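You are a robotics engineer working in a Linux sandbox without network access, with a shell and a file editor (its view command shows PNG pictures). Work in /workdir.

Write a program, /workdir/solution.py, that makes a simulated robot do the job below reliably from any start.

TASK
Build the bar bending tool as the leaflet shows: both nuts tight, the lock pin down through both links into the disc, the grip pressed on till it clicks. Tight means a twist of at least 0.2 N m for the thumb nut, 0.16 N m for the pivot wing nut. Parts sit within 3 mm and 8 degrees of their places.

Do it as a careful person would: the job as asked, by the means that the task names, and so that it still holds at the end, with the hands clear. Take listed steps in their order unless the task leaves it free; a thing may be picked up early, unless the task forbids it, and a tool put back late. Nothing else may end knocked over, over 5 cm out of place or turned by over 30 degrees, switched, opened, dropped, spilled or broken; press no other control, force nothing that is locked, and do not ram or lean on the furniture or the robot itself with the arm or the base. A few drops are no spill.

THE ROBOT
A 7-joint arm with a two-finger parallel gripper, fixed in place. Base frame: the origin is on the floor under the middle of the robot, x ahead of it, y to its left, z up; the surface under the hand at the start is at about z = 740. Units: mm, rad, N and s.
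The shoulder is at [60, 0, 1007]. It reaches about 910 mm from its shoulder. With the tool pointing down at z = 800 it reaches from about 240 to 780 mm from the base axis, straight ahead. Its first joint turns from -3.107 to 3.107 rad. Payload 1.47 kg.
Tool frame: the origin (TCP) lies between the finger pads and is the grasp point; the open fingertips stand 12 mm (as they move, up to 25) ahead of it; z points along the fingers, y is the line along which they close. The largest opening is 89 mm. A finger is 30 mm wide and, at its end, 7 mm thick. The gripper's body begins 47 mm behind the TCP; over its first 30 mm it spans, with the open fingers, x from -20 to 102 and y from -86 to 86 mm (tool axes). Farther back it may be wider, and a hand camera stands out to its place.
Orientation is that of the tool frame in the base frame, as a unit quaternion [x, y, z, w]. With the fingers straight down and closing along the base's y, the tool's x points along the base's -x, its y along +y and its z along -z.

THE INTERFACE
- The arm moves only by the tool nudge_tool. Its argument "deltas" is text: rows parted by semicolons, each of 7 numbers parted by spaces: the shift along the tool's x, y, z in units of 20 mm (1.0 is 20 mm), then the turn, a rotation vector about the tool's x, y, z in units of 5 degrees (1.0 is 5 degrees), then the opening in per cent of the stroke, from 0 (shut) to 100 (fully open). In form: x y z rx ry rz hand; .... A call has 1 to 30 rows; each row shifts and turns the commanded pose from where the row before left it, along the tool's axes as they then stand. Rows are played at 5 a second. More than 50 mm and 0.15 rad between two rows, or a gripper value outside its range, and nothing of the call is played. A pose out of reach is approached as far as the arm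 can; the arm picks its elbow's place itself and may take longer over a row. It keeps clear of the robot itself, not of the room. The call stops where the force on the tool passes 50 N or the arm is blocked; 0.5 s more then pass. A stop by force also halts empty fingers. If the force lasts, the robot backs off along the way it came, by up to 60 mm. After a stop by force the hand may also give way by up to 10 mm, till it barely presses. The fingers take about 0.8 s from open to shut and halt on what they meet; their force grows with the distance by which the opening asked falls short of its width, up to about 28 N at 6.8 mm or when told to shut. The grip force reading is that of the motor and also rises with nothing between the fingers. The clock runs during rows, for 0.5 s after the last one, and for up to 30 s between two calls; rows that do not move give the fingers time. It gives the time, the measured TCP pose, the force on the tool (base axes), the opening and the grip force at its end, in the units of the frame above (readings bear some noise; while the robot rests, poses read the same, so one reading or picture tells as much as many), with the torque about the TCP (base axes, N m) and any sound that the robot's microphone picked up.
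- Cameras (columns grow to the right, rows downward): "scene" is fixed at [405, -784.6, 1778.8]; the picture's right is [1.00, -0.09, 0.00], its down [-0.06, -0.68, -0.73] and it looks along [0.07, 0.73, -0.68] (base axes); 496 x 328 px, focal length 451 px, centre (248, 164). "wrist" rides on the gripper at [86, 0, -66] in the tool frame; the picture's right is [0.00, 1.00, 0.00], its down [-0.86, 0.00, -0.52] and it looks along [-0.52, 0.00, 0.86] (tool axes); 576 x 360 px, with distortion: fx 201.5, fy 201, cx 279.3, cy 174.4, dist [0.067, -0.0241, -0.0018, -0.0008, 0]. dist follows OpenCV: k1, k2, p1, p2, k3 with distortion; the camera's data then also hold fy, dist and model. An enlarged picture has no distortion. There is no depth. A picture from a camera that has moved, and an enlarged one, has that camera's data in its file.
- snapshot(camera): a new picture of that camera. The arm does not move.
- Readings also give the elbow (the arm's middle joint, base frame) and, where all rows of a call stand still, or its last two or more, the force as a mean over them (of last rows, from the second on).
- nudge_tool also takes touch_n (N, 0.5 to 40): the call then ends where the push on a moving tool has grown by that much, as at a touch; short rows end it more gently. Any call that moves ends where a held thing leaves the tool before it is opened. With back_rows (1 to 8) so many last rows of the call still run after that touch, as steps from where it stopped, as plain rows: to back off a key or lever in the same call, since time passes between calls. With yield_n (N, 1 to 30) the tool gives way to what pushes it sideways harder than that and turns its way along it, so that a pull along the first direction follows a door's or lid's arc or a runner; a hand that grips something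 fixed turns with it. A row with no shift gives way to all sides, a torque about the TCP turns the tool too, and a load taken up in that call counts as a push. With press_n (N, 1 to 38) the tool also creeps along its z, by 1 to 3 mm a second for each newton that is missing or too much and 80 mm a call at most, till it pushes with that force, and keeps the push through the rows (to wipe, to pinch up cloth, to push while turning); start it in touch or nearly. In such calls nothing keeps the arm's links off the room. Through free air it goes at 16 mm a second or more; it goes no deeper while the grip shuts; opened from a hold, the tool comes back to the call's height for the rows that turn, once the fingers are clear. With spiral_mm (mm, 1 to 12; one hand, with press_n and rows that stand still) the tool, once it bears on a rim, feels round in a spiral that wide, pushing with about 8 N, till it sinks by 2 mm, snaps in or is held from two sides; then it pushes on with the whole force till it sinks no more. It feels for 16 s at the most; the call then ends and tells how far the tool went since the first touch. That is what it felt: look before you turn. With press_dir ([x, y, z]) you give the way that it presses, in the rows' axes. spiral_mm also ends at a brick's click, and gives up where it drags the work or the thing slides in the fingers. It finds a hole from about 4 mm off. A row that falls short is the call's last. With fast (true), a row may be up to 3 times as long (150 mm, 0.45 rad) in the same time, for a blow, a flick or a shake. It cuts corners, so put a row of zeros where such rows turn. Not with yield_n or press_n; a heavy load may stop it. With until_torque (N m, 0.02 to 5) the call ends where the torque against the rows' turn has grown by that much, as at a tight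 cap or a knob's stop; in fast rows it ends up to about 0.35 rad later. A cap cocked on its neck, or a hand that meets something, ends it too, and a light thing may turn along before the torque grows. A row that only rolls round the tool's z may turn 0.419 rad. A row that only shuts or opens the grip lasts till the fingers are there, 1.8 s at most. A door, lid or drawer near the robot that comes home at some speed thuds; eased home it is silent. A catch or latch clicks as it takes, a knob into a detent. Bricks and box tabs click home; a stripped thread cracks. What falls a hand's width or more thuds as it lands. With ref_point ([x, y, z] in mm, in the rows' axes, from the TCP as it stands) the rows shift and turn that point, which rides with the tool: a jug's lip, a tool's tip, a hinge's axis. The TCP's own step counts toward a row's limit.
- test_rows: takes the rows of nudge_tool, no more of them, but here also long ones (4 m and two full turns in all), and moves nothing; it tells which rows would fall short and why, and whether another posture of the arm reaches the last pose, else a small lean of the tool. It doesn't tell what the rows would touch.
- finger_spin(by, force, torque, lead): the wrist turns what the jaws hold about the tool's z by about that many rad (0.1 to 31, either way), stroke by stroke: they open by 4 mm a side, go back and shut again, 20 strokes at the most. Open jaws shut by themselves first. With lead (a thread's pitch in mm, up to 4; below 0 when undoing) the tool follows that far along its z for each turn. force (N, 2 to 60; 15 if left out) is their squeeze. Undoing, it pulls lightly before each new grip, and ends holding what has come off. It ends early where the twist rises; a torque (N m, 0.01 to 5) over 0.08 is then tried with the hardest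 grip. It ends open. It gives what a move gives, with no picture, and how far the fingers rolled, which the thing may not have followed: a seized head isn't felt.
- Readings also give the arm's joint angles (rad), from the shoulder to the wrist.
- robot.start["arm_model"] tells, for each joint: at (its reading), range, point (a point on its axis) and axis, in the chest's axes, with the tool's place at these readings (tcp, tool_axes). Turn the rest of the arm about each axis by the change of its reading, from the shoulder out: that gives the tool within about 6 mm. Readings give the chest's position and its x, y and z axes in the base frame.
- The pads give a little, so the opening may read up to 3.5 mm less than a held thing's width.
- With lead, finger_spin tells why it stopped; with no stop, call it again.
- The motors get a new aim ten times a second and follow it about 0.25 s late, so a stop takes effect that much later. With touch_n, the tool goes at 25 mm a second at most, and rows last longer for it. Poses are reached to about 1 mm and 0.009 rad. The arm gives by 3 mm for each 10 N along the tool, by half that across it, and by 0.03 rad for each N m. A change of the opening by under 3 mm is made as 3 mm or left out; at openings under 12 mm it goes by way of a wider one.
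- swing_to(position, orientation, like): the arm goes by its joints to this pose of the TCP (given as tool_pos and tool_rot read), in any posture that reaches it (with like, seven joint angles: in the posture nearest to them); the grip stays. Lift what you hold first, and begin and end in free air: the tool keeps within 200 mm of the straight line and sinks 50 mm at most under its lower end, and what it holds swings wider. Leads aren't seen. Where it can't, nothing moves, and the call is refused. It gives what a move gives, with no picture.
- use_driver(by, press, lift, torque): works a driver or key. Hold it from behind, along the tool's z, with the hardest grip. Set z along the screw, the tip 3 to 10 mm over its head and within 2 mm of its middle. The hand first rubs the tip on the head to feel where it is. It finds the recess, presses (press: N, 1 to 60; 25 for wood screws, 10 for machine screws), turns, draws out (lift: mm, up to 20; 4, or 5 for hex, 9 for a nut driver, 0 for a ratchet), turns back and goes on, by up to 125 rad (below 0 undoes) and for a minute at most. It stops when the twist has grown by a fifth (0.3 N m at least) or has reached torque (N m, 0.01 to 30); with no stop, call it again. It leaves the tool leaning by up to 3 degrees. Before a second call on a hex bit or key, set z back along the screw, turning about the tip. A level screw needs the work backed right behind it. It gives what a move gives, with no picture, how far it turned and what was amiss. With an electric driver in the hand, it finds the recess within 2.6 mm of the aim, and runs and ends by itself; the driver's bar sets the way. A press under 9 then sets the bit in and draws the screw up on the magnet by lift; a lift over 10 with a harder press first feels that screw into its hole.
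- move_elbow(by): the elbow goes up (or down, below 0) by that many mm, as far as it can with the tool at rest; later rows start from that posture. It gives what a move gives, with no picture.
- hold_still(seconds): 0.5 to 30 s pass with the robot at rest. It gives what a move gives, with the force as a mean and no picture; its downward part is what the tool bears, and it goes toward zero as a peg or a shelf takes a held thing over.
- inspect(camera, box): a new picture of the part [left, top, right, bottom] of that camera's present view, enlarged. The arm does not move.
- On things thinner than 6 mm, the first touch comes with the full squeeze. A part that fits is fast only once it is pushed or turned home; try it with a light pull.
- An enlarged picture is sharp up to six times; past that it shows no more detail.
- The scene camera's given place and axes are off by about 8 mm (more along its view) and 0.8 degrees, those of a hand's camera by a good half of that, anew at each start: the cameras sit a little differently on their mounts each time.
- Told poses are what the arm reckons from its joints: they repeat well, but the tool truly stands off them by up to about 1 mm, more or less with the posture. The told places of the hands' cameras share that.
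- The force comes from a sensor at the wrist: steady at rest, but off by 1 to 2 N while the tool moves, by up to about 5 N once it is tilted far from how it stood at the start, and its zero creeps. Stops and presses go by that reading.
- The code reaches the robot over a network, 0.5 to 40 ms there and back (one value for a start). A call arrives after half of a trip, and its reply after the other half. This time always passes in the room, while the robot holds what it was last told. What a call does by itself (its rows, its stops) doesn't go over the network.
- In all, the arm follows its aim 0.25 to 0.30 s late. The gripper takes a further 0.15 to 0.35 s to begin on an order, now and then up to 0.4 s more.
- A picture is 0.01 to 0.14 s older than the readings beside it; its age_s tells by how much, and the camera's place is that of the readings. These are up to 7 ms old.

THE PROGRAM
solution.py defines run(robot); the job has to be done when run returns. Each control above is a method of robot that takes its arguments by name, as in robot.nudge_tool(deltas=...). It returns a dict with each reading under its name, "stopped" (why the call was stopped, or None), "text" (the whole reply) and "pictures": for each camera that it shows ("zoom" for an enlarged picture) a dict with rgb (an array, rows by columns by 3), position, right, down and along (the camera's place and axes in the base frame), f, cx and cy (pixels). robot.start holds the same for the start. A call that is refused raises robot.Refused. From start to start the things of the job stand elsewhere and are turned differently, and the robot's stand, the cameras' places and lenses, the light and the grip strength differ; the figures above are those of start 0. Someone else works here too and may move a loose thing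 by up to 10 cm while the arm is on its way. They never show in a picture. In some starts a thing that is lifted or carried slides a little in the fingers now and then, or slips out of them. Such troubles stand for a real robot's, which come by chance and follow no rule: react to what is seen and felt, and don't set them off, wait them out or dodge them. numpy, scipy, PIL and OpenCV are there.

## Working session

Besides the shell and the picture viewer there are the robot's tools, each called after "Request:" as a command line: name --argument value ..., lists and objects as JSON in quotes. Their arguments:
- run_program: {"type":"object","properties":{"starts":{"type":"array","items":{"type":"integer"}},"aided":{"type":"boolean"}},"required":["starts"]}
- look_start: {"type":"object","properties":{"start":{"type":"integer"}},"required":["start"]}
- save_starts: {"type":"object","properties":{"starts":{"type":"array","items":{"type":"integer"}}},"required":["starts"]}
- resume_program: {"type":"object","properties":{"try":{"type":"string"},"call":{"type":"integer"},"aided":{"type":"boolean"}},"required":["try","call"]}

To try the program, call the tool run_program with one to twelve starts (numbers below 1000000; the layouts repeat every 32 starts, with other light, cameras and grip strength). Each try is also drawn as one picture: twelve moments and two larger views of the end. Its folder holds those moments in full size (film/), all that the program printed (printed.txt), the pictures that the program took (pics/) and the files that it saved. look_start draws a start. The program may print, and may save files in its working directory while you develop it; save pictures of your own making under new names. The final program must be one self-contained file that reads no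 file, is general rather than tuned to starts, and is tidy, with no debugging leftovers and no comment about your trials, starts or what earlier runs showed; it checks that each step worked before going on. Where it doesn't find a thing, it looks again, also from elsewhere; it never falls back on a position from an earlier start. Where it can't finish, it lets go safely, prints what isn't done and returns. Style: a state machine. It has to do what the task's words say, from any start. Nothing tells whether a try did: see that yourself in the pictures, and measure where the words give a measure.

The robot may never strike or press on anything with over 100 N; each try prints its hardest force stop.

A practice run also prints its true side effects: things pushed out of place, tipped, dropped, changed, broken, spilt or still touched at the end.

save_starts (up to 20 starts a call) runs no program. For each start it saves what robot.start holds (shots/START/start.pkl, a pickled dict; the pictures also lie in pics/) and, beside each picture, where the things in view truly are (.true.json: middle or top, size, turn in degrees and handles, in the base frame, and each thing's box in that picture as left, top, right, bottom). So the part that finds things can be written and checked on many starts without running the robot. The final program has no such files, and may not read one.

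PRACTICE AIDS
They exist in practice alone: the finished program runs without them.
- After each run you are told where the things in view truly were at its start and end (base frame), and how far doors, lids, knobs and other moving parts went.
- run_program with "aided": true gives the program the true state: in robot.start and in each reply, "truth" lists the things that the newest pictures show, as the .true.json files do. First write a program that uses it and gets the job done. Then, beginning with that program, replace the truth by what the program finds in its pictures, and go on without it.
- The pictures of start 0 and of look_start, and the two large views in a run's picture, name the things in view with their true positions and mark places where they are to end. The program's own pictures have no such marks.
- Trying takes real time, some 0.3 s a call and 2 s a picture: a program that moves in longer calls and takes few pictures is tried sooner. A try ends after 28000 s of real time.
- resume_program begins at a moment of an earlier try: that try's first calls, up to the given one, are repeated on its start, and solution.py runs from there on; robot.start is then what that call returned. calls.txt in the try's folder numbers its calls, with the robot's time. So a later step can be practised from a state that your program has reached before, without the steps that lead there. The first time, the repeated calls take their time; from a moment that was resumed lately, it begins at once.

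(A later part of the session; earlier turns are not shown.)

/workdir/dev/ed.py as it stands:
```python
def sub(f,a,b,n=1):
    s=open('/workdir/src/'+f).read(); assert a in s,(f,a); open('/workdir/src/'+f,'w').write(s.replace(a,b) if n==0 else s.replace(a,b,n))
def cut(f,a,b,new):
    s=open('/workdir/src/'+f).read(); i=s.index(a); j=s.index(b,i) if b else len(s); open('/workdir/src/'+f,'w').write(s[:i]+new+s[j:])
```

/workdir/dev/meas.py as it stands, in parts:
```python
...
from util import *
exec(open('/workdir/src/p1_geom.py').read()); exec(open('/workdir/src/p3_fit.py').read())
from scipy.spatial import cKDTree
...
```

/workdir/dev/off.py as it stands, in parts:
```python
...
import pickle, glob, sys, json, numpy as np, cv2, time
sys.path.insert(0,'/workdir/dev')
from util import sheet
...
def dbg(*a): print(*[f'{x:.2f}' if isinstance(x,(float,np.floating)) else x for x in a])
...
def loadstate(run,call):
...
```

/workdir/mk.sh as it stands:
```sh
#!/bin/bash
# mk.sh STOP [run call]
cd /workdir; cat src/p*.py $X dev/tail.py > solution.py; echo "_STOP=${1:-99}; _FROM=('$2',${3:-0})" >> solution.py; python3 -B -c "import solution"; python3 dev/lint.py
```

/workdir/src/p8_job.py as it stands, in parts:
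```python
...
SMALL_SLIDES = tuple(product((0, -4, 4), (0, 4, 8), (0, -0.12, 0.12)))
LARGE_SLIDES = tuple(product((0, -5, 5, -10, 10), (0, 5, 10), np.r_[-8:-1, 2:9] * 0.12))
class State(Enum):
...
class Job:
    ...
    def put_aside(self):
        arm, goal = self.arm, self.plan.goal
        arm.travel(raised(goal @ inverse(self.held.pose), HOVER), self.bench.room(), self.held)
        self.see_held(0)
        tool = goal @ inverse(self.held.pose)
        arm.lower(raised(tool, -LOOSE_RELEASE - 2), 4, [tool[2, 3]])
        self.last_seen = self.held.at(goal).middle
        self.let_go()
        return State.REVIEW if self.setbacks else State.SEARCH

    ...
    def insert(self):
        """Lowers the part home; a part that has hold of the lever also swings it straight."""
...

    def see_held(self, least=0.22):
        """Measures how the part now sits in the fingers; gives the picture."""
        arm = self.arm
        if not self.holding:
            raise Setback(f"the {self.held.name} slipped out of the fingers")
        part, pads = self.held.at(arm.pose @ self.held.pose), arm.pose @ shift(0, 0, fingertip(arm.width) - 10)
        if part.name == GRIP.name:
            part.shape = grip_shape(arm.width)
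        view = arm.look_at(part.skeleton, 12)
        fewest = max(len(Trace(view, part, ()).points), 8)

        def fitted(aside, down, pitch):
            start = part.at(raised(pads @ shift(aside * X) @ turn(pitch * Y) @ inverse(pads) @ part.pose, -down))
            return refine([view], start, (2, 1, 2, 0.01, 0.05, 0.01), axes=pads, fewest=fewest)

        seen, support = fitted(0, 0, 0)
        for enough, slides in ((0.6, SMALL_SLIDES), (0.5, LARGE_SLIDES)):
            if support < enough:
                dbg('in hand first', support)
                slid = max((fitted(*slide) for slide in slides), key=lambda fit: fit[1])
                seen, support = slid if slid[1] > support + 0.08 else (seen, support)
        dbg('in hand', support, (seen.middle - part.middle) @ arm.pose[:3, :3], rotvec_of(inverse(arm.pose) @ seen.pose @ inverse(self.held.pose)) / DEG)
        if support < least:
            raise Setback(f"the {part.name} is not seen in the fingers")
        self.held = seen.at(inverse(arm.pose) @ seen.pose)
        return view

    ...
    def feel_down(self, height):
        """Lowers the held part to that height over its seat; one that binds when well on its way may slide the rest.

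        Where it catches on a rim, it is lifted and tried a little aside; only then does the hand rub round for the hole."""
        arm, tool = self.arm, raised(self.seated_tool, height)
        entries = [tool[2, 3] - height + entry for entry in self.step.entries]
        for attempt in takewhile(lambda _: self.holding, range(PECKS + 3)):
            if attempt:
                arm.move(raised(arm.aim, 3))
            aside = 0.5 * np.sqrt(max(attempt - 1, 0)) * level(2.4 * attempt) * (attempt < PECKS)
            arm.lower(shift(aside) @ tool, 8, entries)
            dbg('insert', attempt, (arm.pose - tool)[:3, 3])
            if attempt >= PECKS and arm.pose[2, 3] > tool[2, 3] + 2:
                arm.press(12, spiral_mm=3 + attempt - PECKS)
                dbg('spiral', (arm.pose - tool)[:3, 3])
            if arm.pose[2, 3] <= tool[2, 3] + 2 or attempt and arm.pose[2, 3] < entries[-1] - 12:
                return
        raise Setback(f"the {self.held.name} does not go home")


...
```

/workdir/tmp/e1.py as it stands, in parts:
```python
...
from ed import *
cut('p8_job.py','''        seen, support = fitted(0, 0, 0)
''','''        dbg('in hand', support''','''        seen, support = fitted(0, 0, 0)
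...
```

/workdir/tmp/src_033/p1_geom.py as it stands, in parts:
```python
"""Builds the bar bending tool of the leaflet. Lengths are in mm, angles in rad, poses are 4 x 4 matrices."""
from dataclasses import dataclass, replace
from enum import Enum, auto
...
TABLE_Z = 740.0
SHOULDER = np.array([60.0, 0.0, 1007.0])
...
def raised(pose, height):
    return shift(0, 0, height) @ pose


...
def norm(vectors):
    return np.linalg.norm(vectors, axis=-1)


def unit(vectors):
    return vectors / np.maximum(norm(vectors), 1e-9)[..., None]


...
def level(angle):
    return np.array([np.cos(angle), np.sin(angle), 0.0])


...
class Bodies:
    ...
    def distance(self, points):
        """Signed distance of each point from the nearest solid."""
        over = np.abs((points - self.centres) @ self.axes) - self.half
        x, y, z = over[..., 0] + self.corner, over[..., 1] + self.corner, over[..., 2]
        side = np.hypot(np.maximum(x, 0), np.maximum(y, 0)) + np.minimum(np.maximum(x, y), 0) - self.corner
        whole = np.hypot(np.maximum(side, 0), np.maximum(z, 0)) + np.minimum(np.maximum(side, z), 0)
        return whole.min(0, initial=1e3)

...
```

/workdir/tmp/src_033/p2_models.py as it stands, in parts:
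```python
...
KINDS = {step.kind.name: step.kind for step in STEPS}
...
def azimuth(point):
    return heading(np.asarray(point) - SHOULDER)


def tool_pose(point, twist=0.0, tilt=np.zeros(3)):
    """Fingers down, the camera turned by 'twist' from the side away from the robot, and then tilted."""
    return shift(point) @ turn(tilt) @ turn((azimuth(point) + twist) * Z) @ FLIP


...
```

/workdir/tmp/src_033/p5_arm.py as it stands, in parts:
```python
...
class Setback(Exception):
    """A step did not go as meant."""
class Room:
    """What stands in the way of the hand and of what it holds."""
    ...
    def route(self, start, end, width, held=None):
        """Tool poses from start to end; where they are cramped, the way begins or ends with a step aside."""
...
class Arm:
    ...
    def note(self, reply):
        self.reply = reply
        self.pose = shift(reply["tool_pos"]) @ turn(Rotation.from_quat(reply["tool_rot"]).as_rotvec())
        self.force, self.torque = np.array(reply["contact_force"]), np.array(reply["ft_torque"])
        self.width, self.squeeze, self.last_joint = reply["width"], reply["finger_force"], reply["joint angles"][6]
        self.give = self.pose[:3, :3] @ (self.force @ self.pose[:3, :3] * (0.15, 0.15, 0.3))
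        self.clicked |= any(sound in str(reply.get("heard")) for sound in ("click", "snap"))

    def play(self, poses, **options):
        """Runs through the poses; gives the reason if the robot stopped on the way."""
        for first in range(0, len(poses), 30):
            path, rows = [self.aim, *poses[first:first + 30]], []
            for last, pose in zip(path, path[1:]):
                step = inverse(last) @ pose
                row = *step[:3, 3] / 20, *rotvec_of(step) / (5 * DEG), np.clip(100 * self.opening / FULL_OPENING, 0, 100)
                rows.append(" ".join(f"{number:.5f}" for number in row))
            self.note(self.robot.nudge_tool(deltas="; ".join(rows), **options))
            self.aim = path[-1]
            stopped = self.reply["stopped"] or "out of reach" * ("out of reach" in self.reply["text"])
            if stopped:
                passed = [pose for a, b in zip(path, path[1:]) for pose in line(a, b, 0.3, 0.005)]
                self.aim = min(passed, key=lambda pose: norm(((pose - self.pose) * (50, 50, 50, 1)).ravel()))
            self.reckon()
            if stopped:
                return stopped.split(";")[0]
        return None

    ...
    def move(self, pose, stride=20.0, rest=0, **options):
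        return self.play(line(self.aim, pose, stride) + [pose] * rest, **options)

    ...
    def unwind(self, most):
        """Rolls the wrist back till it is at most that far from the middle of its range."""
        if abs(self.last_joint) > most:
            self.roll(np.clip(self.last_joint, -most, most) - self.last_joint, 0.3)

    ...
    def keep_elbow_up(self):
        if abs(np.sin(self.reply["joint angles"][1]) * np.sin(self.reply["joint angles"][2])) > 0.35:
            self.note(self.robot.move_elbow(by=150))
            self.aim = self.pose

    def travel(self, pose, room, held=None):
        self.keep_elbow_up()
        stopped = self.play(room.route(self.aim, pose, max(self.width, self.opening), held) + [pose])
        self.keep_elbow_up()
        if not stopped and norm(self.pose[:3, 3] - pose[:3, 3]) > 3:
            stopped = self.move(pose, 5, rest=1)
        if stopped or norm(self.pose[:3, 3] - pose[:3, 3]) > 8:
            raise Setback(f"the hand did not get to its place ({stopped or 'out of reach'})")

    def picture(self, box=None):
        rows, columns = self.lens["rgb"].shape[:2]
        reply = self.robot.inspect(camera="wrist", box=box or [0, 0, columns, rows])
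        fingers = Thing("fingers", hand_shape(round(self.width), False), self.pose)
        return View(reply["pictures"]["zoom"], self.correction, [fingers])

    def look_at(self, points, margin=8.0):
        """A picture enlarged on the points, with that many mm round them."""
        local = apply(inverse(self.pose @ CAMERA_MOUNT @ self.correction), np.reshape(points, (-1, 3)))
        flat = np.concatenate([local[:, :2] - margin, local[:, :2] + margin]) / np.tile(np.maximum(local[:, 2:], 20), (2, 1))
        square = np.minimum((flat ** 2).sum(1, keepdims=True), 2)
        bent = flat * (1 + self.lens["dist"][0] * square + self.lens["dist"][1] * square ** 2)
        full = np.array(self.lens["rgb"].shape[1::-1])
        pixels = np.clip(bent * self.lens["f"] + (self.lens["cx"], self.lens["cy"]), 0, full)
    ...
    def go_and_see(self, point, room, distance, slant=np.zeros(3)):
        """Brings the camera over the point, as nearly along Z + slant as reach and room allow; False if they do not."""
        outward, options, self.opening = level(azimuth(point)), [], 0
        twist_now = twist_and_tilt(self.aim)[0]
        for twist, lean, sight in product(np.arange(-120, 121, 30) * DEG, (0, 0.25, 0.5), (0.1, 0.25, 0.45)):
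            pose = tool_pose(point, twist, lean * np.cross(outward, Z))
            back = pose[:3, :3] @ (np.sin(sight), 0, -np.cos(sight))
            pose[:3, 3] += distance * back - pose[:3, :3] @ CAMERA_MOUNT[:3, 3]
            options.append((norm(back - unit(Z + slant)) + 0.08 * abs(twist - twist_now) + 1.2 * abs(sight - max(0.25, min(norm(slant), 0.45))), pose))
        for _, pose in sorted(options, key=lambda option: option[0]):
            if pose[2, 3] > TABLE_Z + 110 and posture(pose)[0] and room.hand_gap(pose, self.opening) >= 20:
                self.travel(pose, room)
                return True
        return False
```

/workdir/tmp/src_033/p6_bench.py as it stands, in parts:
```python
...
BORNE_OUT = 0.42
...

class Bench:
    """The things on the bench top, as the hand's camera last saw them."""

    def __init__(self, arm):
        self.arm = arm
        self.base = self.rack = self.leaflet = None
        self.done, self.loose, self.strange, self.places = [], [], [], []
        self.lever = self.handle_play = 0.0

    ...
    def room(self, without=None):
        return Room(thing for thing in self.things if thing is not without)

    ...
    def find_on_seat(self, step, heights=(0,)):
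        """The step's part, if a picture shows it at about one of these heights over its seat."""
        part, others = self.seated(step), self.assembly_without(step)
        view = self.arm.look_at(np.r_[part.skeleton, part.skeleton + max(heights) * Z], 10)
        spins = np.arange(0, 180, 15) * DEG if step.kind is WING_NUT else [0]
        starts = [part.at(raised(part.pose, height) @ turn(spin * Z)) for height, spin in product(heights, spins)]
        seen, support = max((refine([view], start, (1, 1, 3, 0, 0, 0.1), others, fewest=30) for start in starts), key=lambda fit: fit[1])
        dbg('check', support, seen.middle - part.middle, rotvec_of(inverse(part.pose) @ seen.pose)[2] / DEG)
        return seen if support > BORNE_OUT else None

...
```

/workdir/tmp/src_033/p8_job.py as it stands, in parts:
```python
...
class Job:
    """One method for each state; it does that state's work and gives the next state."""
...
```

View /workdir/tmp/a.png

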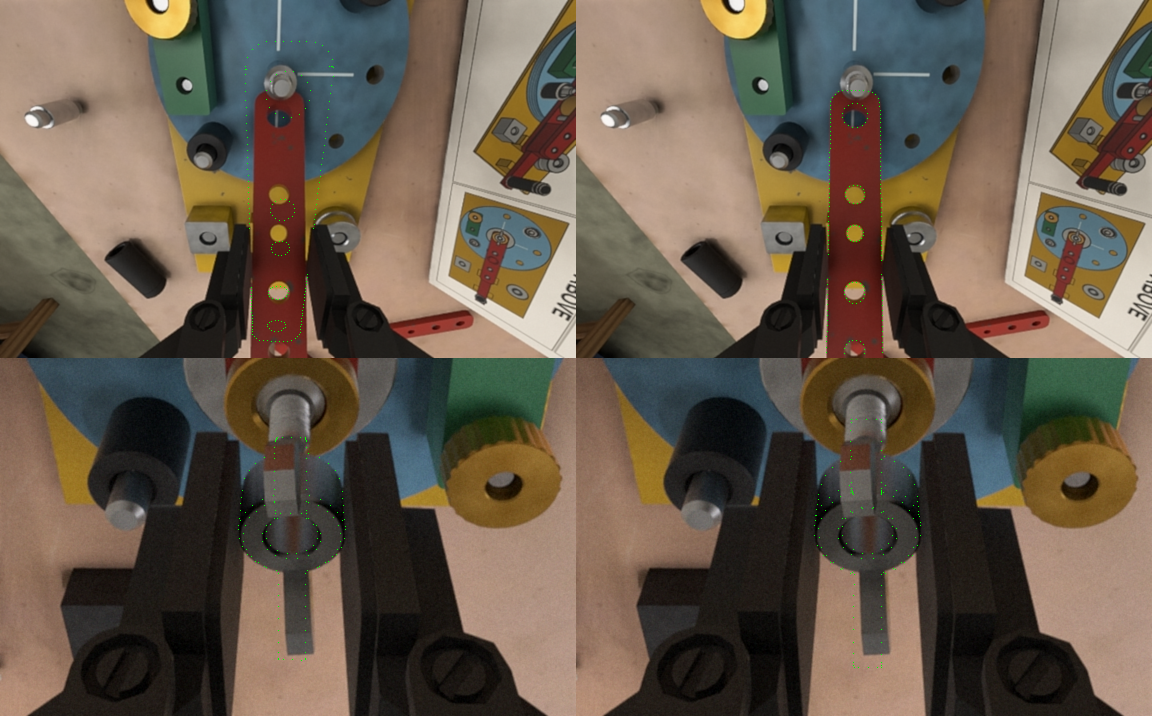

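```bash
cd /workdir && cat > tmp/e2.py <<'E'
import sys; sys.path.insert(0,'/workdir/dev')
from ed import *
cut('p8_job.py','''        for enough, slides in ((0.6''','''        dbg('in hand', support''','''        for slides, gain in ((SMALL_SLIDES, 0.08), (LARGE_SLIDES, 0.18)):
            if support < 0.6:
                dbg('in hand first', support)
                slid = max((fitted(*slide) for slide in slides), key=lambda fit: fit[1])
                seen, support = slid if slid[1] > support + gain else (seen, support)
''')
sub('p8_job.py','def see_held(self, least=0.22):','def see_held(self, strict=True):')
sub('p8_job.py','self.see_held(0)','self.see_held(strict=False)')
sub('p8_job.py','        if support < least:\n','        if strict and support < least_support(part) - 0.2:\n')
sub('p8_job.py','''            if arm.pose[2, 3] <= tool[2, 3] + 2 or attempt''','''            if norm((arm.pose - tool)[:2, 3]) > 6:
                break
            if arm.pose[2, 3] <= tool[2, 3] + 2 or attempt''')
sub('p6_bench.py','''class Bench:''','''def least_support(part):
    """The share of a part's edges that a picture must bear out; long straight ones also match in wrong places."""
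    return BORNE_OUT + 0.15 * (part.shape.radius > 60)


class Bench:''')
sub('p6_bench.py','return seen if support > BORNE_OUT else None','return seen if support > least_support(part) else None')
cut('p5_arm.py','    def travel(self','    def picture(self','''    def travel(self, pose, room, held=None):
        self.keep_elbow_up()
        self.play(room.route(self.aim, pose, max(self.width, self.opening), held) + [pose])
        stopped = self.reply["stopped"]
        self.keep_elbow_up()
        if not stopped and 3 < remove(self.pose, pose) < 20:
            stopped = self.move(pose, 5, rest=1)
        if stopped or remove(self.pose, pose) > 8:
            raise Setback(f"the hand did not get to its place ({stopped or 'out of reach'})")

    def ease_shoulder(self, room):
        """Swings a shoulder that has wound toward its limits back, high over the bench, where the upper arm stands upright."""
        first, _, third = self.reply["joint angles"][:3]
        if max(abs(first), abs(third)) > 2.2:
            homes = [tool_pose(SHOULDER + 470 * level(bearing) + 50 * Z) for bearing in np.linspace(-0.9, 0.9, 7)]
            home = max(homes, key=lambda pose: min(room.tall.distance(pose[None, :3, 3])[0], 300) - remove(self.pose, pose) / 10)
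            self.travel(home, room)
            self.note(self.robot.swing_to(position=self.reply["tool_pos"], orientation=self.reply["tool_rot"],
                                          like=[float(azimuth(home[:3, 3])), 0, 0, 1.8, 0, 1.3, 0]))
            self.aim = self.pose

''')
sub('p5_arm.py','remove(','apart(',0)
sub('p5_arm.py','self.aim = min(passed, key=lambda pose: norm(((pose - self.pose) * (50, 50, 50, 1)).ravel()))','self.aim = min(passed, key=lambda pose: apart(pose, self.pose))')
sub('p5_arm.py','''        outward, options, self.opening = level(azimuth(point)), [], 0
''','''        outward, options, self.opening = level(azimuth(point)), [], 0
        self.ease_shoulder(room)
''')
sub('p1_geom.py','''def unit(vectors):''','''def apart(pose, other):
    """How far two poses differ; a degree of turn counts about as much as a mm."""
    return norm(((pose - other) * (50, 50, 50, 1)).ravel())


def unit(vectors):''')
E
python3 tmp/e2.py; cat > tmp/k.py <<'E'
exec(open('/workdir/dev/off.py').read())
print({k:round(v.shape.radius) for k,v in KINDS.items()})
for d in sorted(glob.glob('/workdir/runs/03[013]_*')):
    try: j=loadstate(d.split('/')[-1],200); room=j.bench.room()
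    except Exception as e: continue
    if not j.bench.leaflet: continue
    print(d[-11:],np.round(room.tall.distance(np.array([SHOULDER + 470 * level(b) + 50 * Z for b in np.linspace(-0.9, 0.9, 7)]))).astype(int),end=' | ')
E
python3 tmp/k.py; grep -n "LEAFLET =\|WALL =" -A1 src/p2_models.py
```

```text
{'square former': 26, 'small former': 21, 'anvil block': 35, 'thumb nut': 16, 'plain stop pin': 27, 'stop roller': 17, 'lever link': 77, 'large former': 26, 'shouldered pin': 20, 'pressure roller': 19, 'lever handle': 76, 'thrust washer': 14, 'wing nut': 23, 'lock pin': 37, 'grip': 33}
030_start33 [735 611 490 389 317 277 274] | 030_start34 [779 661 535 412 317 276 272] | 030_start39 [790 675 549 423 319 275 273] | 030_start40 [742 619 495 384 311 271 267] | 030_start43 [491 376 310 292 311 365 464] | 030_start45 [358 272 217 201 271 331 425] | 030_start46 [728 604 481 378 307 271 271] | 030_start48 [536 438 388 375 398 464 573] | 031_start35 [411 294 226 203 218 270 376] | 031_start36 [451 336 270 252 271 326 428] | 031_start37 [828 701 578 473 400 361 358] | 031_start38 [783 657 538 437 360 317 313] | 031_start41 [410 325 271 253 293 397 493] | 031_start42 [739 615 492 387 309 263 254] | 031_start47 [223 230 314 418 531 664 797] | 031_start48 [534 437 386 373 397 462 572] | 031_start49 [779 661 535 413 320 278 273] | 031_start50 [418 313 259 242 262 327 442] | 033_start32 [782 658 535 429 355 315 311] | 033_start44 [491 403 347 325 346 433 555] | 033_start51 [732 609 486 378 306 267 264] | 033_start52 [405 321 267 249 283 388 491] | 033_start64 [782 658 534 428 355 315 311] | 033_start66 [777 659 533 410 316 275 271] | 033_start68 [452 337 271 254 273 328 431] | 033_start71 [792 677 551 425 321 276 273] | 033_start74 [738 615 492 386 308 263 253] | 033_start77 [358 272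 217 201 271 330 425] | 033_start79 [223 230 314 418 532 664 797] | 033_start80 [535 437 387 373 397 462 572] | 13:LEAFLET = Shape(block("white", 420, 299, 0, 2, y=149.5, on=turn(62 * DEG * X)), block("white", 420, 186, 0, 2, y=97), spacing=8)
14:WALL = Shape(block("white", 3000, 100, 0, 1200, y=245))
15-
```

```bash
cd /workdir && cat > dev/x7.py <<'E'

def _su(self):
    arm=self.arm; room=Room([])
    arm.opening=0
    arm.move(raised(arm.aim, max(TABLE_Z + 310 - arm.aim[2, 3], 0))); arm.unwind(1)
    for b,like in ((0.3,[2.9,0,-2.6,1.8,0,1.3,0]),(-0.6,[-2.9,0,2.3,1.8,0,1.3,0])):
        arm.travel(tool_pose(SHOULDER+470*level(b)+50*Z),room)
        arm.note(arm.robot.swing_to(position=arm.reply["tool_pos"], orientation=arm.reply["tool_rot"],like=like)); arm.aim=arm.pose
        print('flipped',arm.reply['joint angles'],arm.reply['time_s'],arm.reply['tool_pos'])
        arm.travel(tool_pose(SHOULDER+380*level(b)+20*Z,1.0),room)
        print('moved',arm.reply['joint angles'],arm.reply['time_s'])
        arm.ease_shoulder(room)
        print('eased',arm.reply['joint angles'],arm.reply['time_s'],arm.reply['tool_pos'],arm.reply['text'][-200:])
        g=tool_pose(SHOULDER+420*level(b)+20*Z,0.0); arm.travel(g,room); print(apart(g,arm.pose),arm.width)
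    return State.END
Job.set_up=_su
E
X=dev/x7.py ./mk.sh
```

```text
(no output)
```

Request:
run_program --starts '[37]' --aided true

```text
start 37: the program ran to its end; ended at 33 s after 14 calls; force stops 0; side effects: none; picture: runs/034_start37/film.png
truly, at the start (base frame, mm): bender base middle [583.0, 289.0, 783.0], turned -44.0 degrees; anvil block middle [195.0, 518.0, 751.0], turned 42.0 degrees; plain stop pin middle [351.0, 626.0, 771.0], turned -44.0 degrees; plain stop pin middle [380.0, 598.0, 771.0], turned -44.0 degrees; stop roller middle [295.0, 471.0, 753.0], turned 143.0 degrees; stop roller middle [212.0, 433.0, 753.0], turned -153.0 degrees; lever link middle [607.0, 67.0, 744.0], turned -131.0 degrees; lever link middle [823.0, 226.0, 744.0], turned 52.0 degrees; large former middle [373.0, 450.0, 752.0], turned 46.0 degrees; shouldered pin middle [243.0, 382.0, 760.0], turned -140.0 degrees; shouldered pin middle [302.0, 605.0, 760.0], turned 155.0 degrees; shouldered pin middle [247.0, 550.0, 760.0], turned 32.0 degrees; pressure roller middle [402.0, 305.0, 752.0], turned -64.0 degrees; lever handle middle [806.0, 58.0, 771.0], turned -5.0 degrees; thrust washer middle [406.0, 729.0, 744.0], turned 107.0 degrees; lock pin middle [454.0, 216.0, 747.0], turned -138.0 degrees
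truly, at the end (base frame, mm): bender base middle [583.0, 289.0, 783.0], turned -44.0 degrees; anvil block middle [195.0, 518.0, 751.0], turned 42.0 degrees; plain stop pin middle [351.0, 626.0, 771.0], turned -44.0 degrees; plain stop pin middle [380.0, 598.0, 771.0], turned -44.0 degrees; stop roller middle [295.0, 471.0, 753.0], turned 143.0 degrees; stop roller middle [212.0, 433.0, 753.0], turned -153.0 degrees; lever link middle [607.0, 67.0, 744.0], turned -131.0 degrees; lever link middle [823.0, 226.0, 744.0], turned 52.0 degrees; large former middle [373.0, 450.0, 752.0], turned 46.0 degrees; shouldered pin middle [243.0, 382.0, 760.0], turned -140.0 degrees; shouldered pin middle [302.0, 605.0, 760.0], turned 155.0 degrees; shouldered pin middle [247.0, 550.0, 760.0], turned 32.0 degrees; pressure roller middle [402.0, 305.0, 752.0], turned -64.0 degrees; lever handle middle [806.0, 58.0, 771.0], turned -5.0 degrees; thrust washer middle [406.0, 729.0, 744.0], turned 107.0 degrees; lock pin middle [454.0, 216.0, 747.0], turned -138.0 degrees
flipped [-0.438, -0.044, 0.721, 1.82, 0.031, 1.353, -0.024] 10.4 [509.3, 139.2, 1057.1]
moved [-0.281, -0.389, 0.492, 2.201, 0.19, 1.288, -1.169] 13.0
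eased [-0.281, -0.389, 0.492, 2.201, 0.19, 1.288, -1.169] 13.0 [422.6, 112.0, 1027.6]  1.288, -1.169]
elbow: [1.0, 43.2, 1296.0]
joints allow a turn about the tool's z of: [5.061, -1.92]
chest position: [-0.2, 0.3, 1007.2]
chest axes: [[1.0, 0.0, 0.0], [0.0, 1.0, 0.0], [0.0, 0.0, 1.0]]
1.1480004067267409 0.0
flipped [-2.716, 0.056, 2.142, 1.813, -0.045, 1.365, 0.037] 22.0 [447.1, -265.3, 1057.1]
moved [-2.869, 0.469, 2.419, 2.194, -0.312, 1.318, -0.714] 25.6
eased [-0.614, -0.03, 0.016, 1.815, -0.002, 1.361, -0.002] 31.2 [447.8, -265.1, 1057.1] 19.6
joint angles: [-0.614, -0.03, 0.016, 1.815, -0.002, 1.361, -0.002]
elbow: [95.9, -25.0, 1301.1]
chest position: [-0.2, 0.3, 1007.2]
chest axes: [[1.0, 0.0, 0.0], [0.0, 1.0, 0.0], [0.0, 0.0, 1.0]]
0.6777203371714108 0.0
```

```bash
cd /workdir && cat > tmp/e3.py <<'E'
import sys; sys.path.insert(0,'/workdir/dev')
from ed import *
sub('p5_arm.py','''            self.note(self.robot.swing_to(position=self.reply["tool_pos"], orientation=self.reply["tool_rot"],
                                          like=[float(azimuth(home[:3, 3])), 0, 0, 1.8, 0, 1.3, 0]))
            self.aim = self.pose
''','''            with suppress(self.robot.Refused):
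                self.note(self.robot.swing_to(position=self.reply["tool_pos"], orientation=self.reply["tool_rot"],
                                              like=[float(azimuth(home[:3, 3])), 0, 0, 1.8, 0, 1.3, 0]))
                self.aim = self.pose
''')
sub('p1_geom.py','from dataclasses import','from contextlib import suppress\nfrom dataclasses import')
E
python3 tmp/e3.py; ./mk.sh
```

```text
(no output)
```

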